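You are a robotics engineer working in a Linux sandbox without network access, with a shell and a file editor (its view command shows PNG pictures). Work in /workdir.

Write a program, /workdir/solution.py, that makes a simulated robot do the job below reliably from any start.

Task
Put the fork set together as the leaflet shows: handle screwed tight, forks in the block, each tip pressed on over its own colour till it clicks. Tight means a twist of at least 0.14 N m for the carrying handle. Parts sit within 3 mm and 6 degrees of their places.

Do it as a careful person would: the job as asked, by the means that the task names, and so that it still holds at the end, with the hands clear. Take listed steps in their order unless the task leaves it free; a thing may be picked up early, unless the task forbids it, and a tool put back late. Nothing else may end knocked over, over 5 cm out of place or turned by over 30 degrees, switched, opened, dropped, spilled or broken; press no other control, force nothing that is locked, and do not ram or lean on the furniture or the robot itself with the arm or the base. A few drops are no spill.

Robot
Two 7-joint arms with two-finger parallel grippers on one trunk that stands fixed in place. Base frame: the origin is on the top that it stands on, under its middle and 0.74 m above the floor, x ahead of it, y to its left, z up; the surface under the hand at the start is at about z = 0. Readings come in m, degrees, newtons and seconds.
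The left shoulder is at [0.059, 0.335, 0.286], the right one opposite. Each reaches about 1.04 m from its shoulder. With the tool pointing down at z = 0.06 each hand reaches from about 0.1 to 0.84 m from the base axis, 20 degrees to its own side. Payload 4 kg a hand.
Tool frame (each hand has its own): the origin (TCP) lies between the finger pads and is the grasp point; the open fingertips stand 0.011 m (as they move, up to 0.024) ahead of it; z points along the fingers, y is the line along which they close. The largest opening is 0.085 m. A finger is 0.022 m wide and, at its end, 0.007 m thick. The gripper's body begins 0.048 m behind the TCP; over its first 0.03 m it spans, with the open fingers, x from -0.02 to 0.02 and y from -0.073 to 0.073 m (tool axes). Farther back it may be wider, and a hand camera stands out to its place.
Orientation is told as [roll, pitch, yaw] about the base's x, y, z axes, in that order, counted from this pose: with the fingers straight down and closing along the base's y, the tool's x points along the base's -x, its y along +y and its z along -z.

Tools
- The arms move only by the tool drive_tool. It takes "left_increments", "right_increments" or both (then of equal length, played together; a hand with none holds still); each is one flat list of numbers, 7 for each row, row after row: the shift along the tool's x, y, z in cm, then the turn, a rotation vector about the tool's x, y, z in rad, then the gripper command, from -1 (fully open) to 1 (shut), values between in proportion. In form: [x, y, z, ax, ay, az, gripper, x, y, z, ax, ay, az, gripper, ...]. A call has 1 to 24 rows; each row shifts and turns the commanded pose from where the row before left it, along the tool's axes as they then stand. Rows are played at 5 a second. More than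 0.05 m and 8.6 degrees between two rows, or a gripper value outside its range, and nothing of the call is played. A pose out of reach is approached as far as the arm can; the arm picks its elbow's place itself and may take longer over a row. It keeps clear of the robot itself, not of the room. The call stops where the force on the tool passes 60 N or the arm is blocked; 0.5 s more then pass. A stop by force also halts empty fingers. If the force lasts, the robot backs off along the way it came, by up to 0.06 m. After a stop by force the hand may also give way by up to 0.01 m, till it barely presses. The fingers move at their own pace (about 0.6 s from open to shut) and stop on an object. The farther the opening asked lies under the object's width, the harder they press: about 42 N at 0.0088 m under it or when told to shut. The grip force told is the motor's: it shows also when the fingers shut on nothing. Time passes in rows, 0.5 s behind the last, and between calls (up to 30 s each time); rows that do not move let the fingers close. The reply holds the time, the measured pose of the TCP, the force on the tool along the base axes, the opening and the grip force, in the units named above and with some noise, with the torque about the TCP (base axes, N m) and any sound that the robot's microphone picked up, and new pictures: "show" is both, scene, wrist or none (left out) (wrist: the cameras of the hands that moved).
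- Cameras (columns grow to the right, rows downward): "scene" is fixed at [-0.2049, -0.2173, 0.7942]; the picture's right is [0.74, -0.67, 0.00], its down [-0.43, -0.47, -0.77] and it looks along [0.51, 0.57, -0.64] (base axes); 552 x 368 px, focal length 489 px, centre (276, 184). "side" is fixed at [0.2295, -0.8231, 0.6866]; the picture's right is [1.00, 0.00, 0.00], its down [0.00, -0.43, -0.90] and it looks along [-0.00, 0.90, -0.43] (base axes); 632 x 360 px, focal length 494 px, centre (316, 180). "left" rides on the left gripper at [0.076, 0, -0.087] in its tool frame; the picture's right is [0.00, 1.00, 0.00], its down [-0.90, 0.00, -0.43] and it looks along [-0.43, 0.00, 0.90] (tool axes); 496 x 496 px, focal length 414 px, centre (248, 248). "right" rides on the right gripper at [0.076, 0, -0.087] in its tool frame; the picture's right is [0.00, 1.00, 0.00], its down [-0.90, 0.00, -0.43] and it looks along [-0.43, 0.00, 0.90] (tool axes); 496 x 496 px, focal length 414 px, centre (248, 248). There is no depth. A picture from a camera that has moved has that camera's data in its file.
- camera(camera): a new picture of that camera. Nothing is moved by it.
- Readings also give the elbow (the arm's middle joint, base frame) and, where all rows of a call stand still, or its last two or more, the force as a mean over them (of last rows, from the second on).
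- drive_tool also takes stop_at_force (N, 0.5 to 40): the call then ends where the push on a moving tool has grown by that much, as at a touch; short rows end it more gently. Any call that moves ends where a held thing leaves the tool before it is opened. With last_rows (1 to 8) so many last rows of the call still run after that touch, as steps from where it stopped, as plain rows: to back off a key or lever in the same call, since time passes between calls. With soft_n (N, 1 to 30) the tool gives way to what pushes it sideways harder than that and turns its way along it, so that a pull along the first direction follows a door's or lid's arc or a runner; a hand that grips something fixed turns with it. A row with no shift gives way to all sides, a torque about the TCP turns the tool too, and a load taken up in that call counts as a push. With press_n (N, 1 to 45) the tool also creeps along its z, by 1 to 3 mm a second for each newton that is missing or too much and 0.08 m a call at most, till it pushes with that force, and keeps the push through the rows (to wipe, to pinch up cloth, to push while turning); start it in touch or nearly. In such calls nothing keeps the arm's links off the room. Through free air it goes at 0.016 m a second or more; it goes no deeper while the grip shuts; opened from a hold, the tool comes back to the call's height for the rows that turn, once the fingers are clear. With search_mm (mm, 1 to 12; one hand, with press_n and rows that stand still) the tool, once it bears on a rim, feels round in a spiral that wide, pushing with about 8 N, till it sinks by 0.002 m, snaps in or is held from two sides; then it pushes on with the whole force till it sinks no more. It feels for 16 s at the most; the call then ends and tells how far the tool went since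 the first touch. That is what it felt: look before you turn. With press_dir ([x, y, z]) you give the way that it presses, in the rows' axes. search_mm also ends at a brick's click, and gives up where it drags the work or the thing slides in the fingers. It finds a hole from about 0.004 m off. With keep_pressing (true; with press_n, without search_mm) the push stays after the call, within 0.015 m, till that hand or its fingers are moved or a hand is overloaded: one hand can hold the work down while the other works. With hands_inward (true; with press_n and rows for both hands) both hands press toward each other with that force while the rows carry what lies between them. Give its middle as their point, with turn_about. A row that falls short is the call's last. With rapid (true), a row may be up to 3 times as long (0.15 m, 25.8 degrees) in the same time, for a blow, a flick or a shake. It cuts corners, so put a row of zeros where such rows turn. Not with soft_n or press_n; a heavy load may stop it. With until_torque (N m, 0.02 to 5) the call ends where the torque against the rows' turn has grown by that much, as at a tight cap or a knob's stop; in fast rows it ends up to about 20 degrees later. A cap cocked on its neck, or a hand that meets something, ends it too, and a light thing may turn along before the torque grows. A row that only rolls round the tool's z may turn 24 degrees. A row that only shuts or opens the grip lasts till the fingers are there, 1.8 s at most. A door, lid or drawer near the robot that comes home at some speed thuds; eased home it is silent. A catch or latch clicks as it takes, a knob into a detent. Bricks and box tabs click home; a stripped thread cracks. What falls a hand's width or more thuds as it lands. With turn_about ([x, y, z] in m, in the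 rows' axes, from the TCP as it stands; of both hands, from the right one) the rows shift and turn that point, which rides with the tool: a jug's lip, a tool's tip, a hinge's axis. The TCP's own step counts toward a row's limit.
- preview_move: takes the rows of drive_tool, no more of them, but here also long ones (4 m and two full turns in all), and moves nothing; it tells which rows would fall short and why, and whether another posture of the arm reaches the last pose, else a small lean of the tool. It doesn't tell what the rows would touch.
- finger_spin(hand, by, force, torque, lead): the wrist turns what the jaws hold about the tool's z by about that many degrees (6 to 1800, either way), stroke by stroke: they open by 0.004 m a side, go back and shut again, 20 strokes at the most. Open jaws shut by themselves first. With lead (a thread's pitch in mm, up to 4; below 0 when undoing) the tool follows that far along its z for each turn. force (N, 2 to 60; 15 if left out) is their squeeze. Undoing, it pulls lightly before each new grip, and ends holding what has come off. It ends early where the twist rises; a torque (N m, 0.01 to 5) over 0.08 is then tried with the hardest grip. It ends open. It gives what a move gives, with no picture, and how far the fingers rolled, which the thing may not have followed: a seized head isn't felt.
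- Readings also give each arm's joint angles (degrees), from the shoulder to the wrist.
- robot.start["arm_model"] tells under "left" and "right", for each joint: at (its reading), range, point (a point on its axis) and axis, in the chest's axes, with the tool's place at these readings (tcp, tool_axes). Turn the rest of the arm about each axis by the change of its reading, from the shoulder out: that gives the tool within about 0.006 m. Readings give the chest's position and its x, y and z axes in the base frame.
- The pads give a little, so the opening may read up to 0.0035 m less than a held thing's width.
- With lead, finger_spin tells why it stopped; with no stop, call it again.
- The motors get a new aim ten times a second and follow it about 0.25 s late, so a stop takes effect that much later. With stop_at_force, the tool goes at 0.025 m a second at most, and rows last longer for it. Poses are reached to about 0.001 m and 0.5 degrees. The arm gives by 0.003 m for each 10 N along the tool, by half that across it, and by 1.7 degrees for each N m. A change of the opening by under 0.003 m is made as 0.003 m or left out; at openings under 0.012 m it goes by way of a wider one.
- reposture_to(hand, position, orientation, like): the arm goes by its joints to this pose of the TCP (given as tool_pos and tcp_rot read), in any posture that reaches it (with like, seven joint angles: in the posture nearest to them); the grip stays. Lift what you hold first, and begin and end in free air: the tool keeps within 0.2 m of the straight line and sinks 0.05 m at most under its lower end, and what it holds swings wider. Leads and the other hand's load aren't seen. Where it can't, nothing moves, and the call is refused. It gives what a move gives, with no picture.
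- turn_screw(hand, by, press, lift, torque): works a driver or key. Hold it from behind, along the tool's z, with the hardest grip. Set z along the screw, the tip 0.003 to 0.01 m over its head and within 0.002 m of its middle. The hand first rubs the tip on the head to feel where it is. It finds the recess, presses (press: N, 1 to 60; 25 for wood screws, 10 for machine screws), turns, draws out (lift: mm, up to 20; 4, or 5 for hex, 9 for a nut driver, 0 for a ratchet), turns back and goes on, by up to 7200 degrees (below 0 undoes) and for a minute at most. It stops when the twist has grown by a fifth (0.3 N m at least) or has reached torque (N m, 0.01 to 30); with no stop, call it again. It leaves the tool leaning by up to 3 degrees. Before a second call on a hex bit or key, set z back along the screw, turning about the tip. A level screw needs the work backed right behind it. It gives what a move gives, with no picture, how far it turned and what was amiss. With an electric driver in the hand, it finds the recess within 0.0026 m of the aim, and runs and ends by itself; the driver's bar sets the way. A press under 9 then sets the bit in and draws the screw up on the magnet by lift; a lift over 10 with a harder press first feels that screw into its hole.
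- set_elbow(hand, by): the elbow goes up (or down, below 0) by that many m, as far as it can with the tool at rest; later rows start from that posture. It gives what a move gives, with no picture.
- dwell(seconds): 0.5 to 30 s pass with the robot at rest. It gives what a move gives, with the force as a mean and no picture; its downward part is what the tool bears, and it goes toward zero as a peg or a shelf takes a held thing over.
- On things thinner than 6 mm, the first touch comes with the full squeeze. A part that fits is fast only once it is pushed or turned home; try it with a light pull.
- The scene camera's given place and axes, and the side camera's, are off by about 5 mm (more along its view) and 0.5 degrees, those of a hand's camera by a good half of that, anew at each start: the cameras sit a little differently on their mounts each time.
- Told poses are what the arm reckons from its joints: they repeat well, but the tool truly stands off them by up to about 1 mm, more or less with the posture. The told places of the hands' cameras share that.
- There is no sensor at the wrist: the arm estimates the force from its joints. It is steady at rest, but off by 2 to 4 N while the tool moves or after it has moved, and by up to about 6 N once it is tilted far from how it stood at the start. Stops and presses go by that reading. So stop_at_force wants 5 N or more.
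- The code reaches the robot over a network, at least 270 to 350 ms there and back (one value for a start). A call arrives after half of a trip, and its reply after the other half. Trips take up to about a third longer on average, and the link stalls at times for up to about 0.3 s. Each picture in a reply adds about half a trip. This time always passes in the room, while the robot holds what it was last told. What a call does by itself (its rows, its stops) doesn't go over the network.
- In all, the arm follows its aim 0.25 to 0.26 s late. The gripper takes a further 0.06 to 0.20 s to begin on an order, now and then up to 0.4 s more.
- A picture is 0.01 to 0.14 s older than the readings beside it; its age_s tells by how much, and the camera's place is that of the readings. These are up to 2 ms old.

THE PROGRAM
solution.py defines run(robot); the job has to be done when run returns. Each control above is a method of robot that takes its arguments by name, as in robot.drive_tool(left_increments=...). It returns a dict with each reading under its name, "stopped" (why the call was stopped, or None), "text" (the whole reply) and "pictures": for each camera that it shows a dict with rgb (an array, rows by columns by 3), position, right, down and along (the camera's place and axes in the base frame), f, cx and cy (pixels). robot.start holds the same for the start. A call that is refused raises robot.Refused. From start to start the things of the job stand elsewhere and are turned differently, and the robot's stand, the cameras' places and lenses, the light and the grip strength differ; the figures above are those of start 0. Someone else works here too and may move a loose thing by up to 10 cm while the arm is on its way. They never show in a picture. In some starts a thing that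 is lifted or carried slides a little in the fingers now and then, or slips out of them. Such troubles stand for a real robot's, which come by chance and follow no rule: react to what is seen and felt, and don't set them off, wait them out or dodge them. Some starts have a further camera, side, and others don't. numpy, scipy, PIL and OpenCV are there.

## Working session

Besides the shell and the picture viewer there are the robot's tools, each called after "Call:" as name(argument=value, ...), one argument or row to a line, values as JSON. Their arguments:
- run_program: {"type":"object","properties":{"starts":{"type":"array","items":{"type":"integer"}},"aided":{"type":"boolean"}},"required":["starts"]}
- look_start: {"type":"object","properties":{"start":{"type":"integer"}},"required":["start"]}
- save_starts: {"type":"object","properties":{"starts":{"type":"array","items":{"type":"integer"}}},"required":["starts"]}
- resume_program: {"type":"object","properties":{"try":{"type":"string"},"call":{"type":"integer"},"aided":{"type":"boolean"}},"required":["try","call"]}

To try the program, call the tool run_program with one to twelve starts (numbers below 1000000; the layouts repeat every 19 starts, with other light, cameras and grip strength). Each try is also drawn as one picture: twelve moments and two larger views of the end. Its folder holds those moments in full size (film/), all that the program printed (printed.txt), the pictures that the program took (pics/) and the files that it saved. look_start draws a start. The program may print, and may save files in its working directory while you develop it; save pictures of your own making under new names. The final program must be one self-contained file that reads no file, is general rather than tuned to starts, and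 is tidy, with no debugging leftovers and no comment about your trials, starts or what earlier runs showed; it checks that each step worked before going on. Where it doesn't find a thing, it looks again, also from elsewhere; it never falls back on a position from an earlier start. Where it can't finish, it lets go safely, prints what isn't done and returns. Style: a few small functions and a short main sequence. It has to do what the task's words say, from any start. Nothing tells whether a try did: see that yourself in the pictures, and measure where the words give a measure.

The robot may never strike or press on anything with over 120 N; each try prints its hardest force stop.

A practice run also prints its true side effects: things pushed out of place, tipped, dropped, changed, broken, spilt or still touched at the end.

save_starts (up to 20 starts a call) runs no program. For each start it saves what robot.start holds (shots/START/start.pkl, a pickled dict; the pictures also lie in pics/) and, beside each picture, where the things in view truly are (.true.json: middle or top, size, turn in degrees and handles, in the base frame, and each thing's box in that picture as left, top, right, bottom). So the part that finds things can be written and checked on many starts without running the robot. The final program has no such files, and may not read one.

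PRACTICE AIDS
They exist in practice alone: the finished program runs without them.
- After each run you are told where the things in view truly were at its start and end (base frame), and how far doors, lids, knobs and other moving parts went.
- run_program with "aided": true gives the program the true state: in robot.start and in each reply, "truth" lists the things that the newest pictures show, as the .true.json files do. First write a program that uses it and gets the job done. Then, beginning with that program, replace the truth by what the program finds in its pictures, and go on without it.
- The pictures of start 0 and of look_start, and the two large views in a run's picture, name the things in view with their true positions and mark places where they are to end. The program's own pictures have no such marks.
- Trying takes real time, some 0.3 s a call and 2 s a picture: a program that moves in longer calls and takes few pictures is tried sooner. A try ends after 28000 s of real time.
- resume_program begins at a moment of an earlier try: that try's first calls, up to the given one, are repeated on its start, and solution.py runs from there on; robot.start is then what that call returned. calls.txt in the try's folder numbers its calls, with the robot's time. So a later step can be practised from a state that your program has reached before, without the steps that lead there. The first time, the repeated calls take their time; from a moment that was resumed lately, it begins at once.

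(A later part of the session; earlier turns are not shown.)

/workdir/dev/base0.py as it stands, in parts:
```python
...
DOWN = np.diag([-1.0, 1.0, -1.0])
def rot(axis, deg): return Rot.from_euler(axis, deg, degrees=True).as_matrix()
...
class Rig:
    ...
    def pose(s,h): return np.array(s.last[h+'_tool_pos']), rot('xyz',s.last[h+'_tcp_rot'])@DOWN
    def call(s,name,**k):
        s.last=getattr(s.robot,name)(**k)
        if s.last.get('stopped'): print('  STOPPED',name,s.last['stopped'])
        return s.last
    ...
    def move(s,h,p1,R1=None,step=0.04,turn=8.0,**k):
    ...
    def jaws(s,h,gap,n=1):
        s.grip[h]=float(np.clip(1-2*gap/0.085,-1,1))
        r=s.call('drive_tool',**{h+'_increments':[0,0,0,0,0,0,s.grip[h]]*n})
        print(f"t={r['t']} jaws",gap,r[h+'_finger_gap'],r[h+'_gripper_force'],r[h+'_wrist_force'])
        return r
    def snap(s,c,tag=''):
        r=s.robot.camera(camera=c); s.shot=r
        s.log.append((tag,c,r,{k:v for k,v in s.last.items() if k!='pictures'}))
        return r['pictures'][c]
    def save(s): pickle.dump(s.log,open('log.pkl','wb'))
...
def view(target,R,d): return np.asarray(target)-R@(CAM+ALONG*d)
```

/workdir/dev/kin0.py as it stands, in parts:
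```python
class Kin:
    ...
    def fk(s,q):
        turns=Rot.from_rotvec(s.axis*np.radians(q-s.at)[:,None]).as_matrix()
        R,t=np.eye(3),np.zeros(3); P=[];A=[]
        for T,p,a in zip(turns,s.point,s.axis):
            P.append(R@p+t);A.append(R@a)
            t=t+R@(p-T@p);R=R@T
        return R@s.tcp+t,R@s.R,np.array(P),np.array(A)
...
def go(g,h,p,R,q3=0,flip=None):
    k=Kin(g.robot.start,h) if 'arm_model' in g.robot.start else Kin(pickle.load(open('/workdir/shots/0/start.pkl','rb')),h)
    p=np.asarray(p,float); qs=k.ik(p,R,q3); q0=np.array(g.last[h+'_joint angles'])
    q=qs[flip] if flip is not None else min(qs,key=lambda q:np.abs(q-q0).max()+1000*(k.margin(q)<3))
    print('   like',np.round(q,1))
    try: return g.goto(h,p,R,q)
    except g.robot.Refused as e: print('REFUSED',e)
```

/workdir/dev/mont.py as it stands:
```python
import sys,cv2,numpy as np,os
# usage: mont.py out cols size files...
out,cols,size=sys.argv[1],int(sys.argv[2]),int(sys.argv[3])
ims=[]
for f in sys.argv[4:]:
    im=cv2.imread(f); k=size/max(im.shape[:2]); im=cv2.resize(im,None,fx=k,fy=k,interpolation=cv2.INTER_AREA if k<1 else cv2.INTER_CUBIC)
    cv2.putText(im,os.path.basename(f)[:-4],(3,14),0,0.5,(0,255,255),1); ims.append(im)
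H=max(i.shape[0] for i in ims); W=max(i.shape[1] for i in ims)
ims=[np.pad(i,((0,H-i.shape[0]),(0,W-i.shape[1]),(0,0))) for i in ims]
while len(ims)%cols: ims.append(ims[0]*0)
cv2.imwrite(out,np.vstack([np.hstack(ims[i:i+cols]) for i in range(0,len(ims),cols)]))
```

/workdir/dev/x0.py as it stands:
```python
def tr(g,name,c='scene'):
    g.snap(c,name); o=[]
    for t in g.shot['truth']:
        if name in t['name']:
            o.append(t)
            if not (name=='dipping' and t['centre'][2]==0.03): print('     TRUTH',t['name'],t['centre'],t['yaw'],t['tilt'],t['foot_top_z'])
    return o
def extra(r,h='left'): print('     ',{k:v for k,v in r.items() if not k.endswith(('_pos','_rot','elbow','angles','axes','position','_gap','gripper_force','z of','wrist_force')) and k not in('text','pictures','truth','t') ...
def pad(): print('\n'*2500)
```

View /workdir/view/a.jpg

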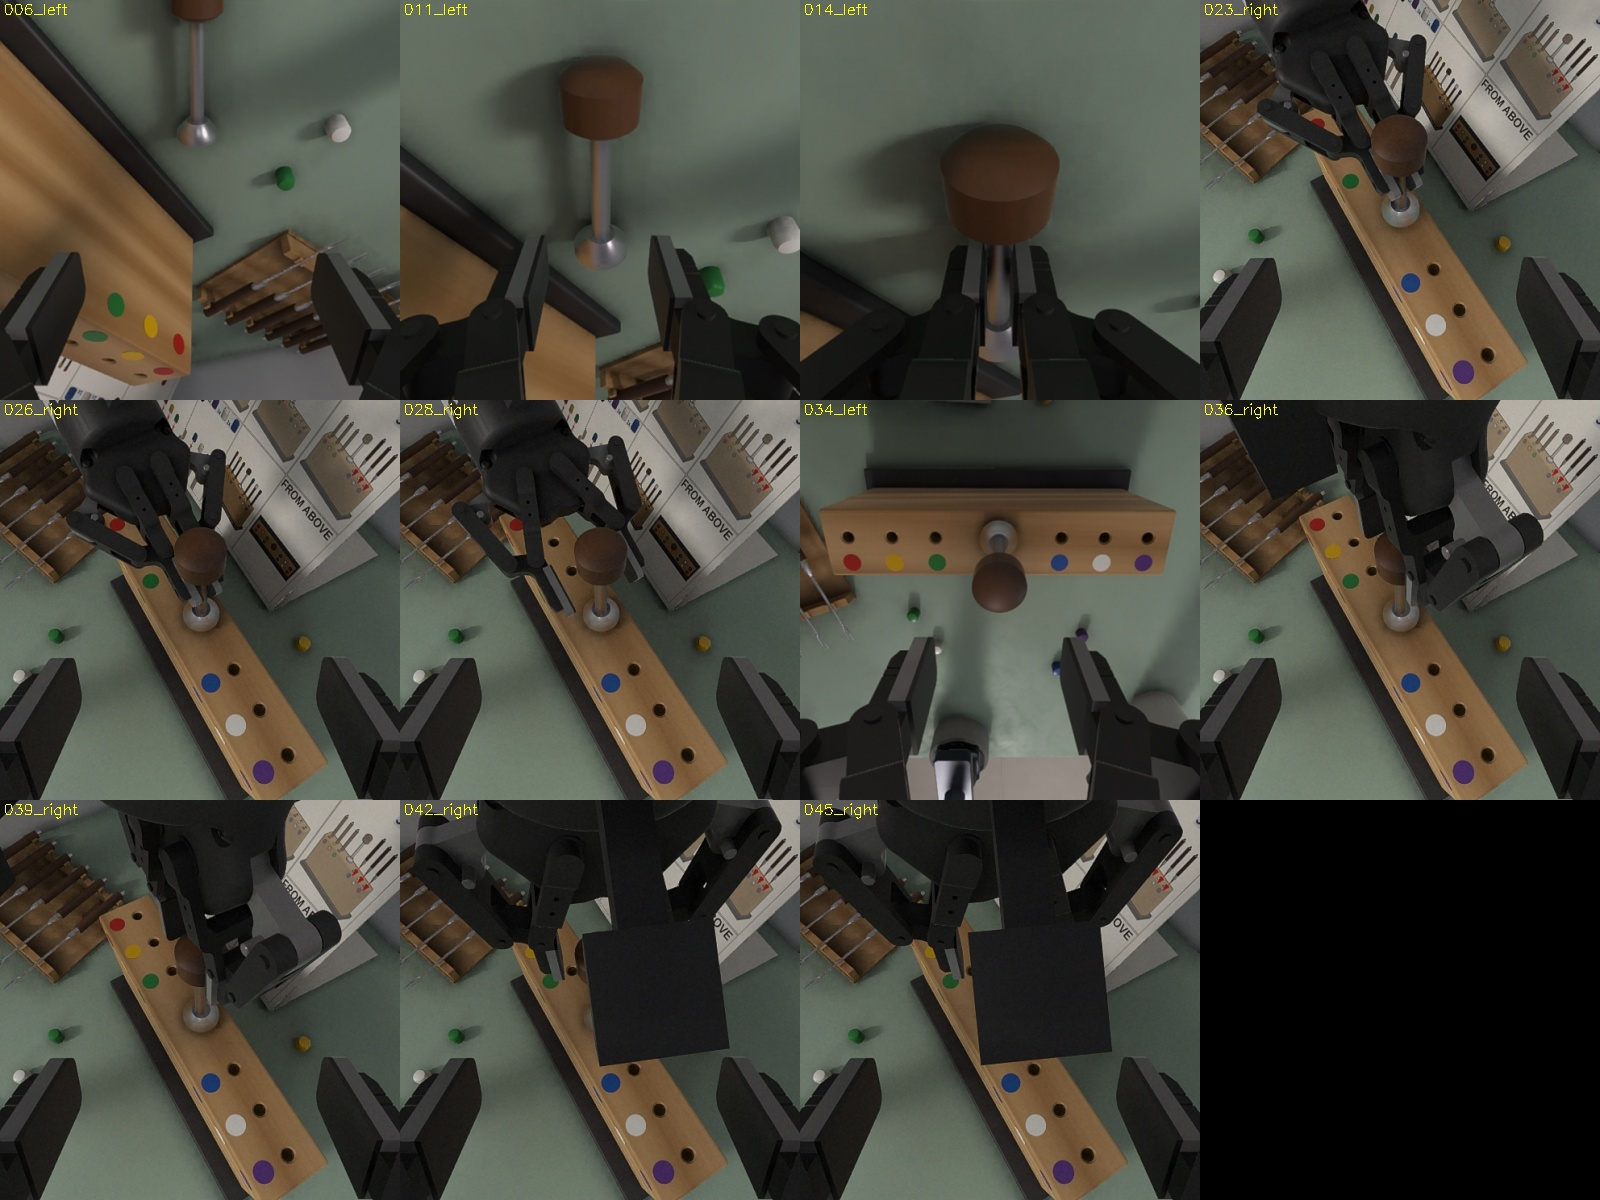

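```bash
cd /workdir; cat > dev/e4.py <<'E'
def run(robot):
    g=Rig(robot); h='left'; o='right'
    g.grip[h]=-0.2
    g.move(h,g.pose(h)[0]+[0,0,0.1])
    Ro=rot('z',-125)@rot('y',80)@DOWN
    go(g,o,view([0.406,0.03,0.21],Ro,0.30),Ro)
    u=np.array([np.cos(np.radians(19)),np.sin(np.radians(19)),0])
    for c,hy,off in (([0.327,0.179,0.03],-0.010,[0,0,0]),([0.314,0.217,0.03],0.028,[0,0.003,0]),([0.301,0.256,0.03],0.066,[0.005,0,0])):
        R=rot('z',19)@rot('y',30)@DOWN
        p=np.array(c)+u*0.068-R[:,2]*0.010
        go(g,h,p+[0,0,0.3],R); g.jaws(h,0.03); g.move(h,p+[0,0,0.05],R); g.move(h,p,R,step=0.01); g.jaws(h,0)
        g.move(h,p+[0,0,0.3],R)
        R2=rot('z',-90)@rot('y',-60)@DOWN
        p2=np.array([0.406,hy,0.15+0.1785])+off-R2[:,2]*0.010
        go(g,h,p2+[0,0.1,0.08],R2)
        g.move(h,p2+[0,0,0.02],R2);g.move(h,p2+[0,0,0.005],R2); tr(g,'dipping',o)
        if hy<0: g.snap(h)
        r=g.move(h,p2-[0,0,0.02],R2,step=0.002,stop_at_force=5); extra(r); tr(g,'dipping',o)
        if r['stopped']:
            r=g.call('drive_tool',left_increments=[0,0,0,0,0,0,1]*3,press_n=5,search_mm=6,press_dir=list(R2.T@[0,0,-1])); extra(r); print(r['left_tool_pos']); tr(g,'dipping',o)
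        p2=p2-off
        g.move(h,p2-[0,0,0.1],R2,step=0.01,stop_at_force=8)
        extra(g.move(h,p2-[0,0,0.135],R2,step=0.003,stop_at_force=8)); 
        extra(g.jaws(h,0.035)); 
        g.move(h,g.pose(h)[0]-R2[:,2]*0.05,R2);tr(g,'dipping',o); g.move(h,g.pose(h)[0]+[0,0,0.12],R2)
    g.save(); pad()
E
cat dev/base0.py dev/kin0.py dev/x0.py dev/e4.py > solution.py; tail -2 runs/005_start12/calls.txt
```

```text
32 195.5 s finger_spin
33 195.7 s camera
```

Call:
resume_program(
  try="005_start12",
  call=33,
  aided=true,
)

```text
start 12: the program crashed; ended at 197 s after 1 calls; force stops 0; side effects: none; picture: runs/006_start12/film.png
truly, at the start (base frame, m): dipping fork middle [0.261, 0.372, 0.03], turned -71.0 degrees; dipping fork middle [0.274, 0.334, 0.03], turned -71.0 degrees; dipping fork middle [0.287, 0.295, 0.03], turned -71.0 degrees; dipping fork middle [0.301, 0.256, 0.03], turned -71.0 degrees; dipping fork middle [0.314, 0.217, 0.03], turned -71.0 degrees; dipping fork middle [0.327, 0.179, 0.03], turned -71.0 degrees; carrying handle middle [0.269, -0.077, 0.016], turned -121.0 degrees; red fork tip middle [0.549, -0.244, 0.009], turned -17.0 degrees; yellow fork tip middle [0.529, -0.117, 0.009], turned -167.0 degrees; green fork tip middle [0.254, 0.057, 0.009], turned -167.0 degrees; blue fork tip middle [0.158, -0.159, 0.009], turned -149.0 degrees; white fork tip middle [0.199, 0.027, 0.009], turned 15.0 degrees; purple fork tip middle [0.219, -0.191, 0.009], turned -53.0 degrees; fork block middle [0.4, -0.065, 0.081], turned -90.0 degrees; notched rest middle [0.312, 0.282, 0.016], turned -71.0 degrees
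truly, at the end (base frame, m): dipping fork middle [0.261, 0.372, 0.03], turned -71.0 degrees; dipping fork middle [0.274, 0.334, 0.03], turned -71.0 degrees; dipping fork middle [0.287, 0.295, 0.03], turned -71.0 degrees; dipping fork middle [0.301, 0.256, 0.03], turned -71.0 degrees; dipping fork middle [0.314, 0.217, 0.03], turned -71.0 degrees; dipping fork middle [0.327, 0.179, 0.03], turned -71.0 degrees; carrying handle middle [0.406, -0.065, 0.205], turned 90.0 degrees; red fork tip middle [0.549, -0.244, 0.009], turned -17.0 degrees; yellow fork tip middle [0.529, -0.117, 0.009], turned -167.0 degrees; green fork tip middle [0.254, 0.057, 0.009], turned -167.0 degrees; blue fork tip middle [0.158, -0.159, 0.009], turned -149.0 degrees; white fork tip middle [0.199, 0.027, 0.009], turned 15.0 degrees; purple fork tip middle [0.219, -0.191, 0.009], turned -53.0 degrees; fork block middle [0.4, -0.065, 0.081], turned -90.0 degrees; small peeled clove middle [0.361, -0.408, 0.02], turned -93.0 degrees; spring onion chunk middle [0.301, -0.408, 0.02], turned -69.0 degrees
t=197.3 left at [ 0.4055 -0.0646  0.3647] err [-0.1  0.2 -0.4] [ 0.   0.  -0.1] q [35.8, 31.9, -26.7, 55.6, 13.7, 94.6, 56.9] F [-0.4, 1.7, -3.4] gap 0.0507
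Traceback (most recent call last):
  File "solution.py", line 103, in run
    go(g,o,view([0.406,0.03,0.21],Ro,0.30),Ro)
    ~~^^^^^^^^^^^^^^^^^^^^^^^^^^^^^^^^^^^^^^^^
  File "solution.py", line 85, in go
    q=qs[flip] if flip is not None else min(qs,key=lambda q:np.abs(q-q0).max()+1000*(k.margin(q)<3))
                                        ~~~^^^^^^^^^^^^^^^^^^^^^^^^^^^^^^^^^^^^^^^^^^^^^^^^^^^^^^^^^
ValueError: min() iterable argument is empty
```

```bash
cd /workdir; d=$(ls -d runs/* | tail -1); grep -v -e like -e '^$' $d/printed.txt | sed -e 's/ q \[[^]]*\]//' -e 's/the force on the tool changed[^"]*//g' | cut -c1-300; python3 dev/mont.py view/a.jpg 4 400 $(ls $d/pics/*.png | grep -v /000)
```

```text
t=197.3 left at [ 0.4055 -0.0646  0.3647] err [-0.1  0.2 -0.4] [ 0.   0.  -0.1] F [-0.4, 1.7, -3.4] gap 0.0507
Traceback (most recent call last):
  File "solution.py", line 103, in run
    go(g,o,view([0.406,0.03,0.21],Ro,0.30),Ro)
    ~~^^^^^^^^^^^^^^^^^^^^^^^^^^^^^^^^^^^^^^^^
  File "solution.py", line 85, in go
    q=qs[flip] if flip is not None else min(qs,key=lambda q:np.abs(q-q0).max()+1000*(k.margin(q)<3))
                                        ~~~^^^^^^^^^^^^^^^^^^^^^^^^^^^^^^^^^^^^^^^^^^^^^^^^^^^^^^^^^
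ValueError: min() iterable argument is empty
```

View /workdir/view/a.jpg

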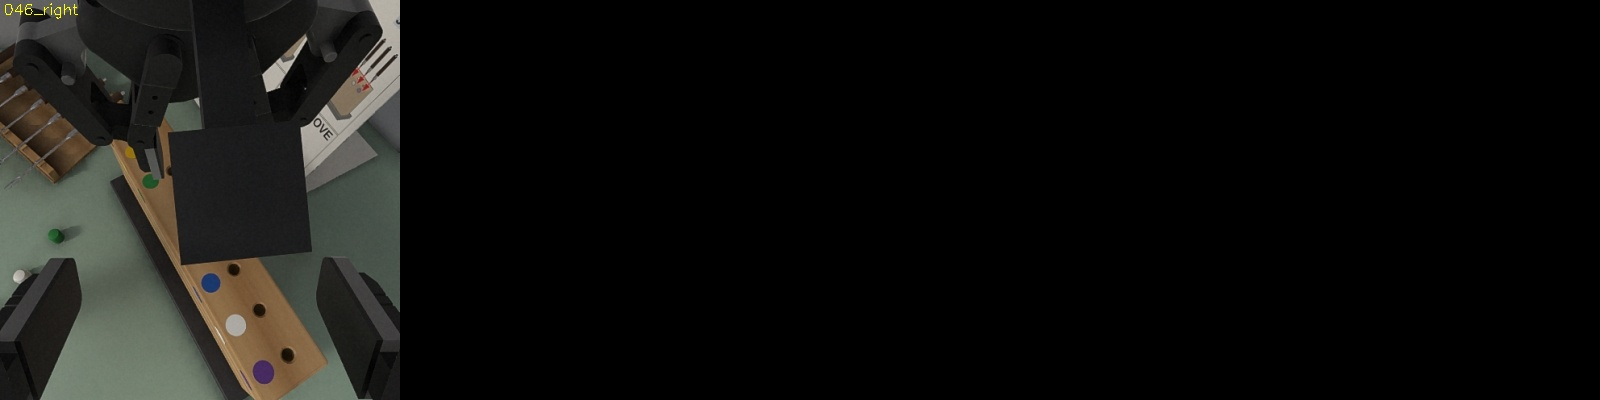

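```bash
cd /workdir; sed -i "s/Ro=rot('z',-125)@rot('y',80)@DOWN/Ro=rot('z',-115)@rot('y',65)@DOWN/; s/view(\[0.406,0.03,0.21\],Ro,0.30)/view([0.406,0.03,0.21],Ro,0.32)/" dev/e4.py; cat dev/base0.py dev/kin0.py dev/x0.py dev/e4.py > solution.py
```

```text
(no output)
```

Call:
resume_program(
  try="005_start12",
  call=33,
  aided=true,
)

```text
start 12: the program ran to its end; ended at 309 s after 59 calls; force stops 0; side effects: none; picture: runs/007_start12/film.png
truly, at the start (base frame, m): dipping fork middle [0.261, 0.372, 0.03], turned -71.0 degrees; dipping fork middle [0.274, 0.334, 0.03], turned -71.0 degrees; dipping fork middle [0.287, 0.295, 0.03], turned -71.0 degrees; dipping fork middle [0.301, 0.256, 0.03], turned -71.0 degrees; dipping fork middle [0.314, 0.217, 0.03], turned -71.0 degrees; dipping fork middle [0.327, 0.179, 0.03], turned -71.0 degrees; carrying handle middle [0.269, -0.077, 0.016], turned -121.0 degrees; red fork tip middle [0.549, -0.244, 0.009], turned -17.0 degrees; yellow fork tip middle [0.529, -0.117, 0.009], turned -167.0 degrees; green fork tip middle [0.254, 0.057, 0.009], turned -167.0 degrees; blue fork tip middle [0.158, -0.159, 0.009], turned -149.0 degrees; white fork tip middle [0.199, 0.027, 0.009], turned 15.0 degrees; purple fork tip middle [0.219, -0.191, 0.009], turned -53.0 degrees; fork block middle [0.4, -0.065, 0.081], turned -90.0 degrees; notched rest middle [0.312, 0.282, 0.016], turned -71.0 degrees
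truly, at the end (base frame, m): dipping fork middle [0.26, 0.372, 0.03], turned -71.0 degrees; dipping fork middle [0.274, 0.334, 0.03], turned -71.0 degrees; dipping fork middle [0.287, 0.295, 0.03], turned -71.0 degrees; dipping fork middle [0.407, 0.066, 0.133], turned -175.0 degrees; dipping fork middle [0.314, 0.217, 0.03], turned -71.0 degrees; dipping fork middle [0.313, 0.136, 0.007], turned 109.0 degrees; carrying handle middle [0.406, -0.065, 0.205], turned 90.0 degrees; red fork tip middle [0.549, -0.244, 0.009], turned -17.0 degrees; yellow fork tip middle [0.529, -0.117, 0.009], turned -167.0 degrees; green fork tip middle [0.254, 0.057, 0.009], turned -167.0 degrees; blue fork tip middle [0.158, -0.159, 0.009], turned -149.0 degrees; white fork tip middle [0.199, 0.027, 0.009], turned 15.0 degrees; purple fork tip middle [0.219, -0.191, 0.009], turned -53.0 degrees; fork block middle [0.4, -0.065, 0.081], turned -90.0 degrees; leaflet middle [0.624, 0.15, 0.133], turned -92.0 degrees; notched rest middle [0.312, 0.282, 0.016], turned -71.0 degrees
```

```bash
cd /workdir; d=$(ls -d runs/* | tail -1); grep -v -e like -e '^$' $d/printed.txt | sed -e 's/ q \[[^]]*\]//' -e 's/the force on the tool changed[^"]*//g' | cut -c1-300; python3 dev/mont.py view/a.jpg 4 400 $(ls $d/pics/*.png | tail -n +2)
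```

```text
t=197.2 left at [ 0.4052 -0.0647  0.3651] err [-0.6 -0.1  0.1] [-0.  -0.1 -0.1] F [-0.4, 1.4, -3.3] gap 0.0507
t=199.4 goto right at [ 0.3396 -0.1125  0.3509] err [-0.1 -0.2 -0.2] [-0.   0.2  0.2] F [1.0, 0.5, -0.7]
t=205.2 goto left at [0.3961 0.2026 0.3386] err [ 0.1 -0.2 -0.1] [0.4 0.  0.2] F [1.0, -2.5, -0.7]
t=206.4 jaws 0.03 0.0296 0.1 [0.9, -2.2, -0.7]
t=208.8 left at [0.3949 0.2029 0.0888] err [-1.1  0.1  0.1] [-0.1  0.3 -0.2] F [0.0, 0.6, 1.1] gap 0.0296
t=210.9 left at [0.3954 0.203  0.0384] err [-0.6  0.2 -0.3] [-0.   0.4 -0.2] F [0.2, -0.8, 0.7] gap 0.0296
t=212.3 jaws 0 0.0133 36.7 [0.0, -1.0, 1.5]
t=214.8 left at [0.3963 0.2043 0.3385] err [ 0.3  1.5 -0.2] [-0.1  0.1 -0. ] F [0.9, 0.1, 0.8] gap 0.0133
REFUSED it found no way there; nothing moved
  STOPPED drive_tool stopped in row 7 (left hand): the arm was blocked (upper arm on something outside); the commanded pose is now the measured one
t=217.9 left at [0.3993 0.1308 0.3431] err [ -6.7 132.1 -10.4] [38.5 53.4 53.5] F [-0.3, 0.0, -1.9] gap 0.0133
  STOPPED drive_tool stopped in row 1 (left hand): the arm was blocked (upper arm on something outside); the commanded pose is now the measured one
t=218.9 left at [0.3989 0.1296 0.3441] err [ -7.1 130.9   5.6] [38.5 53.  53.3] F [0.1, -1.2, -1.1] gap 0.0133
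     TRUTH dipping fork [0.338, 0.133, 0.303] -109.0 63 [0.245, 0.362]
  STOPPED drive_tool stopped in row 2 (left hand): the arm was blocked (upper arm on something outside); the commanded pose is now the measured one
t=221.1 left at [0.3986 0.1281 0.3444] err [ -7.4 129.4  30.9] [38.4 52.6 53.1] F [-0.5, -0.2, -1.2] gap 0.0133
      {'stopped': 'stopped in row 2 (left hand): the arm was blocked (upper arm on something outside); the commanded pose is now the measured one', 'left_torque': [-0.16, -0.01, 0.09], 'the left upper arm leant on something, up to 39 N': '', 'hardest press of base, trunk or arm so far': '44 N', 'sto
     TRUTH dipping fork [0.338, 0.132, 0.304] -109.0 63 [0.245, 0.362]
  STOPPED drive_tool stopped in row 3 (left hand): the arm was blocked (upper arm on something outside); the commanded pose is now the measured one
      {'stopped': 'stopped in row 3 (left hand): the arm was blocked (upper arm on something outside); the commanded pose is now the measured one', 'left_mean force': [0.72, -1.39, -1.36], 'left_torque': [0.07, 0.18, 0.02], 'the left upper arm leant on something, up to 64 N': '', 'hardest press of b
[0.3819, 0.1258, 0.3361]
     TRUTH dipping fork [0.322, 0.13, 0.296] -110.0 63 [0.237, 0.354]
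  STOPPED drive_tool stopped in row 1 (left hand): the arm was blocked (upper arm on something outside); the commanded pose is now the measured one
t=225.7 left at [0.3818 0.1252 0.337 ] err [-24.2 126.5 103.5] [38.9 52.  52.2] F [0.2, -1.1, -1.2] gap 0.0133
  STOPPED drive_tool stopped in row 2 (left hand): the arm was blocked (upper arm on something outside); the commanded pose is now the measured one
t=226.8 left at [0.3808 0.1239 0.3376] err [-25.2 125.2 139.1] [39.  51.5 51.9] F [0.7, -0.9, -1.9] gap 0.0133
      {'stopped': 'stopped in row 2 (left hand): the arm was blocked (upper arm on something outside); the commanded pose is now the measured one', 'left_torque': [-0.2, 0.15, 0.07], 'the left upper arm leant on something, up to 46 N': '', 'hardest press of base, trunk or arm so far': '62 N', 'stops
t=228.2 jaws 0.035 0.0347 0.0 [0.7, -1.1, -1.8]
      {'stopped': None, 'left_mean force': [0.64, -1.05, -1.89], 'left_torque': [-0.13, 0.15, 0.07], 'the left upper arm leant on something, up to 12 N': '', 'hardest press of base, trunk or arm so far': '62 N', 'stops so far': 6}
  STOPPED drive_tool stopped in row 1 (left hand): the arm was blocked (upper arm on something outside); the commanded pose is now the measured one
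t=229.3 left at [0.3806 0.1236 0.3379] err [ -0.3 -43.7 -24.4] [39.  51.1 51.9] F [0.6, -1.6, -2.2] gap 0.0347
     TRUTH dipping fork [0.313, 0.136, 0.007] 109.0 90 [-0.002, 0.015]
  STOPPED drive_tool stopped in row 1 (left hand): the arm was blocked (upper arm on something outside); the commanded pose is now the measured one
t=230.9 left at [0.3805 0.1227 0.3385] err [-1.000e-01 -9.000e-01 -1.194e+02] [39.1 50.9 51.7] F [0.5, -1.3, -3.1] gap 0.0347
  STOPPED reposture_to stopped (left hand): the arm was blocked (upper arm on something outside); the commanded pose is now the measured one
t=232.2 goto left at [0.3798 0.1238 0.3388] err [-3.20e+00 -1.17e+02  1.00e-01] [-20.9 -30.1 -32.3] F [0.0, -0.6, -1.1]
t=233.5 jaws 0.03 0.0296 0.1 [0.0, -0.7, -1.3]
  STOPPED drive_tool stopped in row 3 (left hand): the arm was blocked (upper arm on something outside); the commanded pose is now the measured one
t=234.7 left at [0.3784 0.1345 0.3158] err [  -4.6 -106.3  227.1] [-18.2 -27.5 -29.1] F [1.1, -1.7, -1.5] gap 0.0296
  STOPPED drive_tool stopped in row 4 (left hand): the arm was blocked (upper arm on something outside); the commanded pose is now the measured one
t=236.1 left at [0.3777 0.1405 0.3035] err [  -5.3 -100.3  264.8] [-16.5 -26.7 -27.7] F [0.5, 0.0, 1.2] gap 0.0296
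t=237.5 jaws 0 0.0 30.0 [1.1, 0.7, -0.7]
  STOPPED drive_tool stopped in row 3 (left hand): the arm was blocked (upper arm on something outside); the commanded pose is now the measured one
t=238.9 left at [0.3784 0.1617 0.3162] err [ -4.6 -79.1 -22.5] [-12.4 -22.  -21.9] F [-1.9, -0.5, -1.2] gap 0.0
t=250.0 goto left at [0.4032 0.1355 0.4132] err [-2.8 -4.2 -0.3] [-0.1 -0.1 -0.4] F [1.8, -1.6, -1.6]
t=251.4 left at [0.409  0.044  0.3536] err [3.  4.3 0.1] [0.2 0.3 0.4] F [-1.1, -2.3, -0.8] gap 0.0
t=252.4 left at [0.4063 0.0393 0.3386] err [ 0.3 -0.4  0.1] [-0.2 -0.  -0.1] F [-2.2, -1.5, -1.5] gap 0.0
     TRUTH dipping fork [0.313, 0.136, 0.007] 109.0 90 [-0.002, 0.015]
t=256.3 left at [0.4064 0.0407 0.3138] err [0.4 1.  0.3] [-0.1 -0.1 -0. ] F [-0.3, -1.7, -0.7] gap 0.0
      {'stopped': None, 'left_torque': [-0.1, -0.07, 0.11], 'hardest press of base, trunk or arm so far': '66 N', 'stops so far': 12}
     TRUTH dipping fork [0.313, 0.136, 0.007] 109.0 90 [-0.002, 0.015]
t=260.9 left at [0.406  0.0372 0.2334] err [ 0.   0.5 -0.1] [0.1 0.1 0.2] F [-0.9, -1.7, -0.4] gap 0.0
t=264.1 left at [0.406  0.0367 0.1983] err [ 0.   0.  -0.2] [0.1 0.1 0.3] F [-0.8, -2.5, 0.7] gap 0.0
      {'stopped': None, 'left_torque': [0.06, -0.21, 0.25], 'hardest press of base, trunk or arm so far': '66 N', 'stops so far': 12}
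t=265.6 jaws 0.035 0.0347 0.1 [-0.8, -2.6, 0.6]
      {'stopped': None, 'left_mean force': [-0.8, -2.52, 0.66], 'left_torque': [0.09, -0.2, 0.24], 'hardest press of base, trunk or arm so far': '66 N', 'stops so far': 12}
t=266.9 left at [0.4059 0.0803 0.2236] err [-0.2  0.3  0.2] [-0.2 -0.3 -0.2] F [-1.5, -1.9, 0.5] gap 0.0347
     TRUTH dipping fork [0.313, 0.136, 0.007] 109.0 90 [-0.002, 0.015]
t=269.1 left at [0.4058 0.0795 0.3441] err [-0.1 -0.8  0.5] [ 0.3 -0.1  0.1] F [0.0, -4.1, -2.1] gap 0.0347
t=277.3 goto left at [0.3705 0.2798 0.339 ] err [0.5 0.  0.3] [-0.1  0.2 -0. ] F [-0.2, -1.4, -0.3]
t=278.7 jaws 0.03 0.0299 0.0 [-0.2, -1.4, -0.3]
t=281.1 left at [0.3706 0.2801 0.0882] err [ 0.6  0.3 -0.5] [ 0.1 -0.1 -0. ] F [0.6, 0.5, 0.1] gap 0.0299
t=282.9 left at [0.37   0.2796 0.039 ] err [-0.  -0.2  0.3] [ 0.1 -0.1 -0. ] F [-0.1, 0.7, 0.7] gap 0.0299
t=284.2 jaws 0 0.0133 36.4 [-0.1, 1.1, 1.1]
t=286.8 left at [0.3689 0.2806 0.3392] err [-1.1  0.8  0.5] [-0.2 -0.1  0.1] F [0.5, -0.4, -1.5] gap 0.0133
REFUSED it found no way there; nothing moved
t=291.5 left at [0.4127 0.0747 0.3532] err [ 1.7  0.  -0.3] [-0.  -0.2  0.1] F [0.3, 0.1, -2.7] gap 0.0133
t=292.5 left at [0.4105 0.074  0.3376] err [-0.5 -0.7 -0.9] [-0.   0.6  0.1] F [-1.4, -0.8, -0.7] gap 0.0133
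     TRUTH dipping fork [0.41, 0.066, 0.264] -176.0 1 [0.154, 0.375]
     TRUTH dipping fork [0.313, 0.136, 0.007] 109.0 90 [-0.002, 0.015]
t=296.4 left at [0.41   0.0744 0.3143] err [-1.  -0.3  0.8] [-0.1  0.5 -0.2] F [-2.5, -3.2, 2.0] gap 0.0136
      {'stopped': None, 'left_torque': [0.08, 0.4, 0.13], 'hardest press of base, trunk or arm so far': '66 N', 'stops so far': 12}
     TRUTH dipping fork [0.409, 0.066, 0.241] -175.0 1 [0.13, 0.351]
     TRUTH dipping fork [0.313, 0.136, 0.007] 109.0 90 [-0.002, 0.015]
t=300.9 left at [0.4074 0.0746 0.233 ] err [ 1.4 -0.1 -0.5] [-0.1 -0.2 -0.1] F [-1.3, -4.7, -0.5] gap 0.0133
  STOPPED drive_tool stopped in row 12 (left hand): 
t=304.0 left at [0.4061 0.0752 0.2055] err [0.1 0.5 7. ] [-0.1 -0.4 -0. ] F [-0.3, -1.4, -0.2] gap 0.0133
      {'stopped': "stopped in row 12 (left hand): ", 'left_torque': [-0.15, 0.11, 0.16], 'hardest press of base, trunk or arm so far': '66 N', 'stops so far': 12, 'stopped in row 12 (left hand)': ""}
t=305.5 jaws 0.035 0.0347 0.0 [-0.3, -1.2, -1.5]
      {'stopped': None, 'left_mean force': [-0.19, -1.3, -1.25], 'left_torque': [-0.33, -0.1, 0.29], 'hardest press of base, trunk or arm so far': '66 N', 'stops so far': 12}
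t=306.7 left at [0.407  0.119  0.2303] err [-1.2  0.2 -0.4] [0.2 0.1 0.5] F [-1.6, -1.8, -1.0] gap 0.0347
     TRUTH dipping fork [0.407, 0.066, 0.133] -175.0 0 [0.022, 0.243]
     TRUTH dipping fork [0.313, 0.136, 0.007] 109.0 90 [-0.002, 0.015]
t=308.8 left at [0.4071 0.119  0.3509] err [0.1 0.  0.6] [-0.  -0.1 -0.3] F [-1.3, -3.8, -1.6] gap 0.0347
```

View /workdir/view/a.jpg

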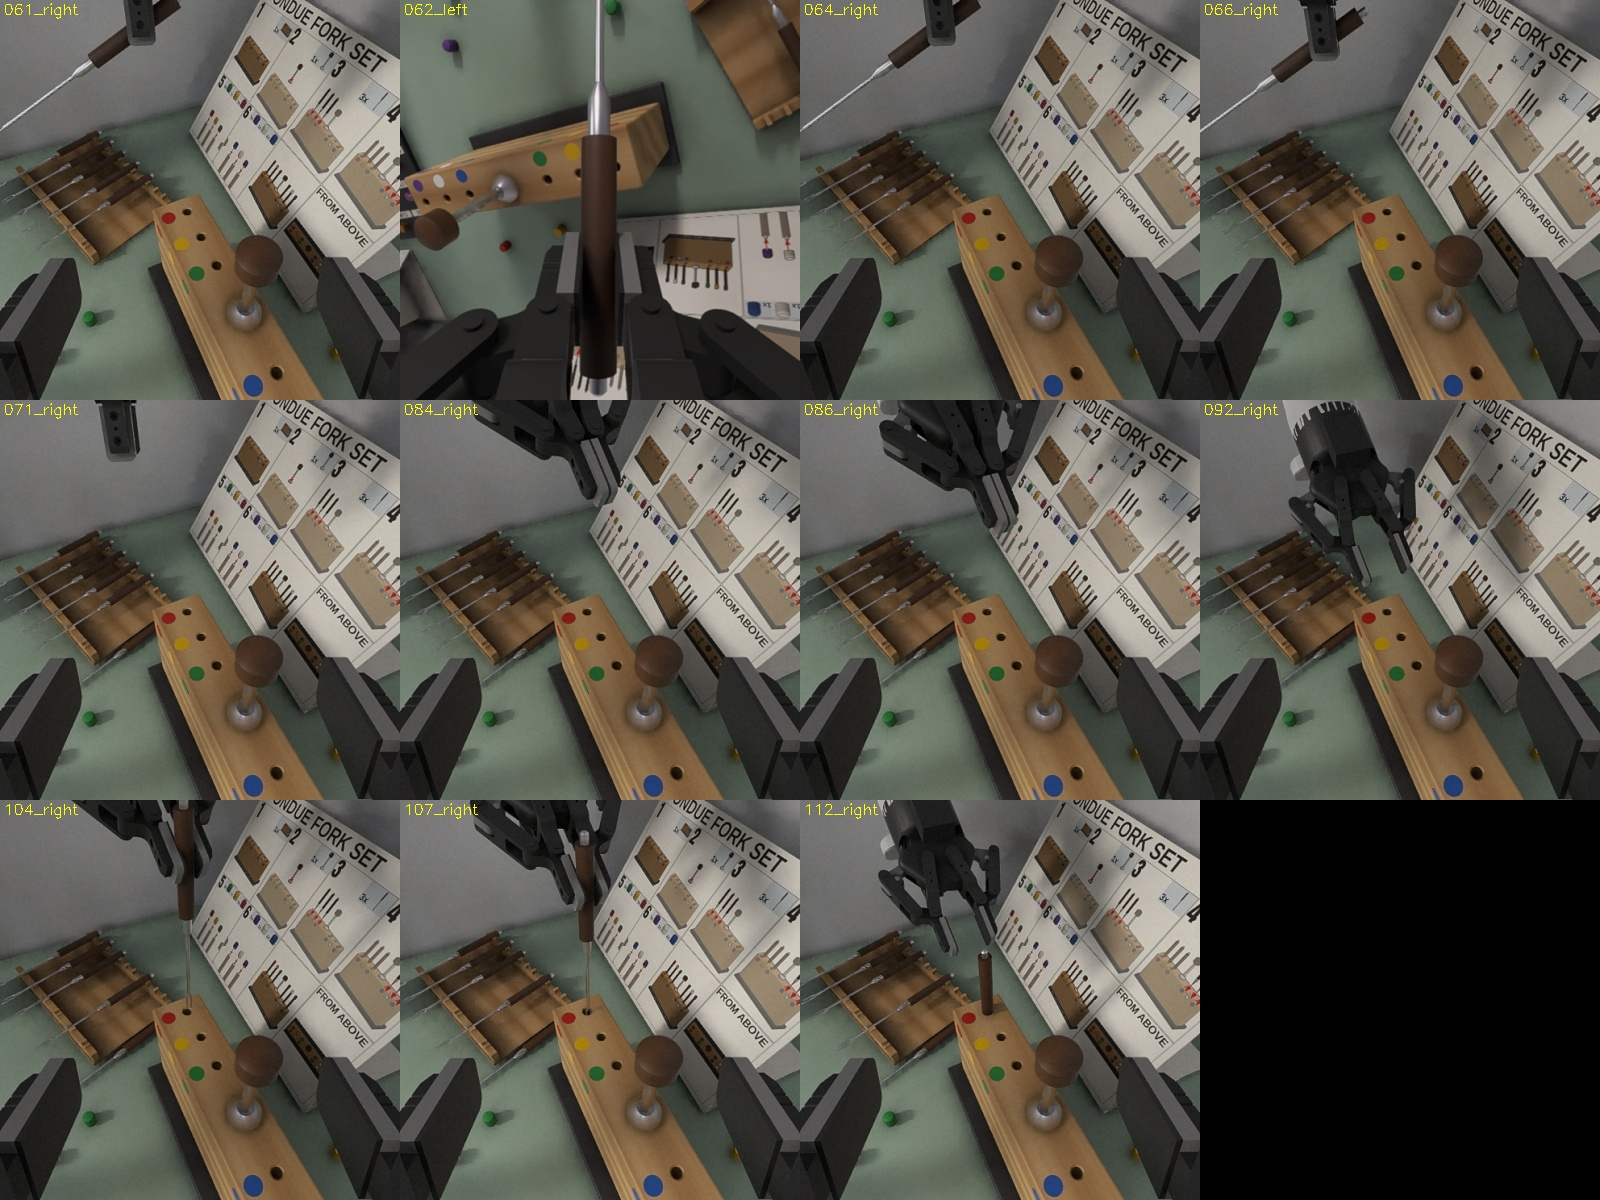

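```bash
cd /workdir; cat > dev/m3.py <<'E'
import re,glob
np.set_printoptions(precision=1,suppress=True,linewidth=170)
st=pickle.load(open(f'shots/0/start.pkl','rb')); K={h:Kin(st,h) for h in('left','right')}
def sim(k,q0,q1,W=np.ones(7),n=30):
    p0,R0=k.fk(q0)[:2]; p1,R1=k.fk(q1)[:2]; rv=Rot.from_matrix(R0.T@R1).as_rotvec(); q=q0.copy()
    for s in list(np.linspace(0,1,n+1)[1:])+[1,1]:
        p,R,P,A=k.fk(q); e=np.r_[p0+(p1-p0)*s-p,Rot.from_matrix(R0@Rot.from_rotvec(rv*s).as_matrix()@R.T).as_rotvec()]
        J=np.r_[np.cross(A,p-P).T,A.T]*W
        q+=np.degrees(W*(J.T@np.linalg.solve(J@J.T+1e-5*np.eye(6),e)))
    return q
for f in sorted(glob.glob('runs/00[3457]*/printed.txt')):
    last={}
    for l in open(f):
        m=re.match(r't=(\S+) (goto )?(left|right) at.* q (\[[^]]*\])',l)
        if not m: continue
        q=np.array(eval(m[4])); h=m[3]
        if h in last and not m[2] and np.abs(q-last[h]).max()>14: 
            s=sim(K[h],last[h],q); print(f[5:8],m[1],h[0],last[h],'->',q,'pinv q1,q3',s[[0,2]],'elbow diff mm',round(np.linalg.norm(K[h].fk(q)[2][3]-K[h].fk(s)[2][3])*1e3))
        last[h]=q
E
cat dev/base0.py dev/kin0.py dev/m3.py | python3 - | tr -s ' '; grep -B2 -A2 REFUSED runs/007_start12/printed.txt | cut -c1-200
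```

```text
003 22.4 l [-42.5 9.3 0.4 97.7 0.1 73.1 42.7] -> [-77.7 31.4 -27.9 127.5 -34.7 11.4 88.9] pinv q1,q3 [-75.1 -24.3] elbow diff mm 11
003 24.5 l [-77.7 31.4 -27.9 127.5 -34.7 11.4 88.9] -> [-105.9 30.4 -36.6 135.9 -29.3 13.6 102.4] pinv q1,q3 [-105.4 -35.9] elbow diff mm 2
003 27.1 l [-105.9 30.4 -36.6 135.9 -29.3 13.6 102.4] -> [-51. 3.7 -9. 104.2 1. 71.9 41.6] pinv q1,q3 [-67.8 -27.2] elbow diff mm 10
003 29.2 l [-51. 3.7 -9. 104.2 1. 71.9 41.6] -> [-27. 6.7 -25.1 118.4 3.3 55.8 0.2] pinv q1,q3 [-28.4 -26.6] elbow diff mm 1
003 31.3 l [-27. 6.7 -25.1 118.4 3.3 55.8 0.2] -> [-17.8 8. -28.6 93.9 3.7 79.1 -11.4] pinv q1,q3 [-18.6 -29.5] elbow diff mm 1
004 40.3 r [ 40.4 -11.5 -4.2 115.9 -6.8 56.5 -162.8] -> [-85.3 -45.7 -99.1 144.9 -90.5 55.4 -68.4] pinv q1,q3 [ 32.4 -17.1] elbow diff mm 301
004 41.7 r [-85.3 -45.7 -99.1 144.9 -90.5 55.4 -68.4] -> [-84.1 -61.8 -86.1 145. -89.6 75.6 -68.5] pinv q1,q3 [ -86.5 -100.6] elbow diff mm 106
004 46.7 r [-84.1 -61.8 -86.1 145. -89.6 75.6 -68.5] -> [ -56.5 -39.2 -49.9 114.6 -47.7 86.3 -108.5] pinv q1,q3 [-62.7 -47.8] elbow diff mm 48
004 68.1 r [-14.7 33.5 1.4 123.2 111.8 -78.3 -22.9] -> [-14.6 18. 1. 115.6 114.7 -87.1 -44.4] pinv q1,q3 [-14.2 1.5] elbow diff mm 1
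004 80.9 r [ 36.8 17. -1. 78.7 0.5 84.3 -37.5] -> [ 36.2 19.3 -1.3 90.7 0. 69.9 -37.7] pinv q1,q3 [36.3 -1.1] elbow diff mm 0
005 15.9 l [69.5 25.3 -1.1 73. 15.9 94.8 50. ] -> [70.7 35.5 -2.4 84.6 16.7 74.3 41.5] pinv q1,q3 [71.4 -1.3] elbow diff mm 3
005 27.2 l [72.4 49.6 -0.7 89.8 18.4 55.8 35.5] -> [71.6 30.1 -2.8 65.2 16.1 98.3 47.1] pinv q1,q3 [71.9 -2.2] elbow diff mm 1
005 51.1 l [ 6.7 32.7 1.7 125.3 -87.5 70.4 156.7] -> [ 7.2 16.8 1.7 117.2 -78.9 72.5 131. ] pinv q1,q3 [7.7 2.3] elbow diff mm 1
007 208.8 l [ 7.1 25.4 -3. 75.5 -13.1 105.4 150. ] -> [ 7.2 42.7 -2.6 96.9 -13. 68.1 159.5] pinv q1,q3 [ 6.9 -3.1] elbow diff mm 1
007 214.8 l [ 6.7 48.5 -3.4 97.6 -12.9 61.8 160.5] -> [ 7. 25.4 -2.7 75.6 -13.3 105.5 150.8] pinv q1,q3 [ 6.5 -3.5] elbow diff mm 2
007 217.9 l [ 7. 25.4 -2.7 75.6 -13.3 105.5 150.8] -> [-22.2 16.6 -47.3 90. -9.6 77.3 175.8] pinv q1,q3 [ 4.4 -11.4] elbow diff mm 56
007 251.4 l [-13.1 9.3 -1. 105.8 122.2 -87.5 117.9] -> [ -3.2 13.4 -7.4 113. 114.7 -68.7 120.2] pinv q1,q3 [-3. -7.2] elbow diff mm 0
007 260.9 l [ -3.1 17.4 -8.1 117.2 111.6 -64.9 128.6] -> [ -3.1 27.3 -9.3 123.1 104.3 -58. 144.6] pinv q1,q3 [-2.8 -8.8] elbow diff mm 1
007 269.1 l [ -7.8 28.7 -5.9 123.6 108.8 -62.7 148.6] -> [ -7.8 13.8 -6. 114.4 116.9 -72.4 124.5] pinv q1,q3 [-7.2 -5.2] elbow diff mm 1
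007 281.1 l [ 1.3 21. 2.1 82.2 169.8 -105.5 -18.4] -> [ 4.4 39.8 6.8 103.8 166.1 -66.3 -8.1] pinv q1,q3 [0.9 1.6] elbow diff mm 16
007 286.8 l [ 6.5 45.7 9.8 105. 162.4 -60.3 -3.9] -> [ 9.4 20.7 14.3 82.9 167.5 -106. -14.1] pinv q1,q3 [ 8.3 12.7] elbow diff mm 3
007 291.5 l [ 9.4 20.7 14.3 82.9 167.5 -106. -14.1] -> [ -1. 13.6 1.5 112.8 115.7 -74.6 123.7] pinv q1,q3 [-0.4 2.2] elbow diff mm 1
007 300.9 l [ -1.4 17.5 1. 116.6 113.9 -71.8 130.4] -> [ -2.6 27.1 -0.4 123.1 107.7 -65.2 147.2] pinv q1,q3 [-2.1 0.3] elbow diff mm 2
007 308.8 l [ -8.2 27.4 1.6 122.9 112.9 -68.9 148.4] -> [ -8.5 13.9 1.2 112.9 119.6 -79.8 126.9] pinv q1,q3 [-7.7 2.2] elbow diff mm 1
t=214.8 left at [0.3963 0.2043 0.3385] err [ 0.3  1.5 -0.2] [-0.1  0.1 -0. ] q [7.0, 25.4, -2.7, 75.6, -13.3, 105.5, 150.8] F [0.9, 0.1, 0.8] gap 0.0133
   like [ -6.3   8.7   0.  106.5 119.8 -82.7 114.9]
REFUSED it found no way there; nothing moved
  STOPPED drive_tool stopped in row 7 (left hand): the arm was blocked (upper arm on something outside); the commanded pose is now the measured one
t=217.9 left at [0.3993 0.1308 0.3431] err [ -6.7 132.1 -10.4] [38.5 53.4 53.5] q [-22.2, 16.6, -47.3, 90.0, -9.6, 77.3, 175.8] F [-0.3, 0.0, -1.9] gap 0.0133
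--
t=286.8 left at [0.3689 0.2806 0.3392] err [-1.1  0.8  0.5] [-0.2 -0.1  0.1] q [9.4, 20.7, 14.3, 82.9, 167.5, -106.0, -14.1] F [0.5, -0.4, -1.5] gap 0.0133
   like [-18.   11.3   0.  103.2 124.5 -92.1 120. ]
REFUSED it found no way there; nothing moved
t=291.5 left at [0.4127 0.0747 0.3532] err [ 1.7  0.  -0.3] [-0.  -0.2  0.1] q [-1.0, 13.6, 1.5, 112.8, 115.7, -74.6, 123.7] F [0.3, 0.1, -2.7] gap 0.0133
t=292.5 left at [0.4105 0.074  0.3376] err [-0.5 -0.7 -0.9] [-0.   0.6  0.1] q [-1.1, 15.0, 1.3, 114.4, 115.2, -73.5, 125.7] F [-1.4, -0.8, -0.7] gap 0.0133
```

```bash
cd /workdir
cat > dev/m4.py <<'E'
def proj(p,X):
    R=np.c_[p['right'],p['down'],p['along']]; v=(np.asarray(X,float)-p['position'])@R; return v[...,:2]/v[...,2:]*p['f']+[p['cx']-.5,p['cy']-.5],v[...,2]
def draw(s,c,b,leaf=None,k=1.6):
    st=pickle.load(open(f'shots/{s}/start.pkl','rb')); p=st['pictures'][c]
    im=cv2.resize(np.clip(p['rgb'][:,:,::-1]*1.3,0,255).astype(np.uint8),None,fx=k,fy=k,interpolation=cv2.INTER_CUBIC)
    def sph(X,r,col=(0,255,255)):
        u,d=proj(p,X)
        if d>.1: cv2.circle(im,tuple(int(x) for x in u*k),int(r*p['f']/d*k),col)
    def line(A,B,col=(0,0,255)):
        u,d=proj(p,np.linspace(A,B,30)); cv2.polylines(im,[(u[d>.1]*k).astype(np.int32)],False,col)
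    for h in('left','right'):
        K=Kin(st,h); _,_,P,A=K.fk(K.at)
        for i,o,r in((1,.04,.05),(3,.04,.05),(5,.03,.042)):
            for sg in(-1,1): sph(P[i]+sg*o*A[i],r)
        sph(P[0]*[1,1,0],.046);sph(P[2],.046);sph(P[4],.04)
    sph([0,0,0],.05);sph([0.07,0,0.08],.02);sph([-0.07,0,0.08],.02);line([0,0,0],[0,0,.8])
    x,y=b[0]+.35,b[1]+.53
    line([x,-1,0],[x,y,0]);line([-.1,y,0],[x,y,0])
    if leaf:
        x0,y0=leaf
        for dy in(-.21,.21): line([x0-.0965,y0+dy,0],[x0+.0965,y0+dy,.265])
        line([x0-.0965,y0-.21,0],[x0-.0965,y0+.21,0]);line([x0+.0965,y0-.21,.265],[x0+.0965,y0+.21,.265])
    return im[:570,:880]
cv2.imwrite('view/a.jpg',np.vstack([np.hstack([draw(10,'scene',(.4,-.065),(.635,.22)),draw(2,'scene',(.35,.285))]),np.hstack([draw(6,'side',(.4,-.065),(.635,.22)),draw(9,'scene',(.4,-.065),(.63,.214))])]))
E
cat dev/base0.py dev/kin0.py dev/m4.py | python3 -
```

```text
(no output)
```

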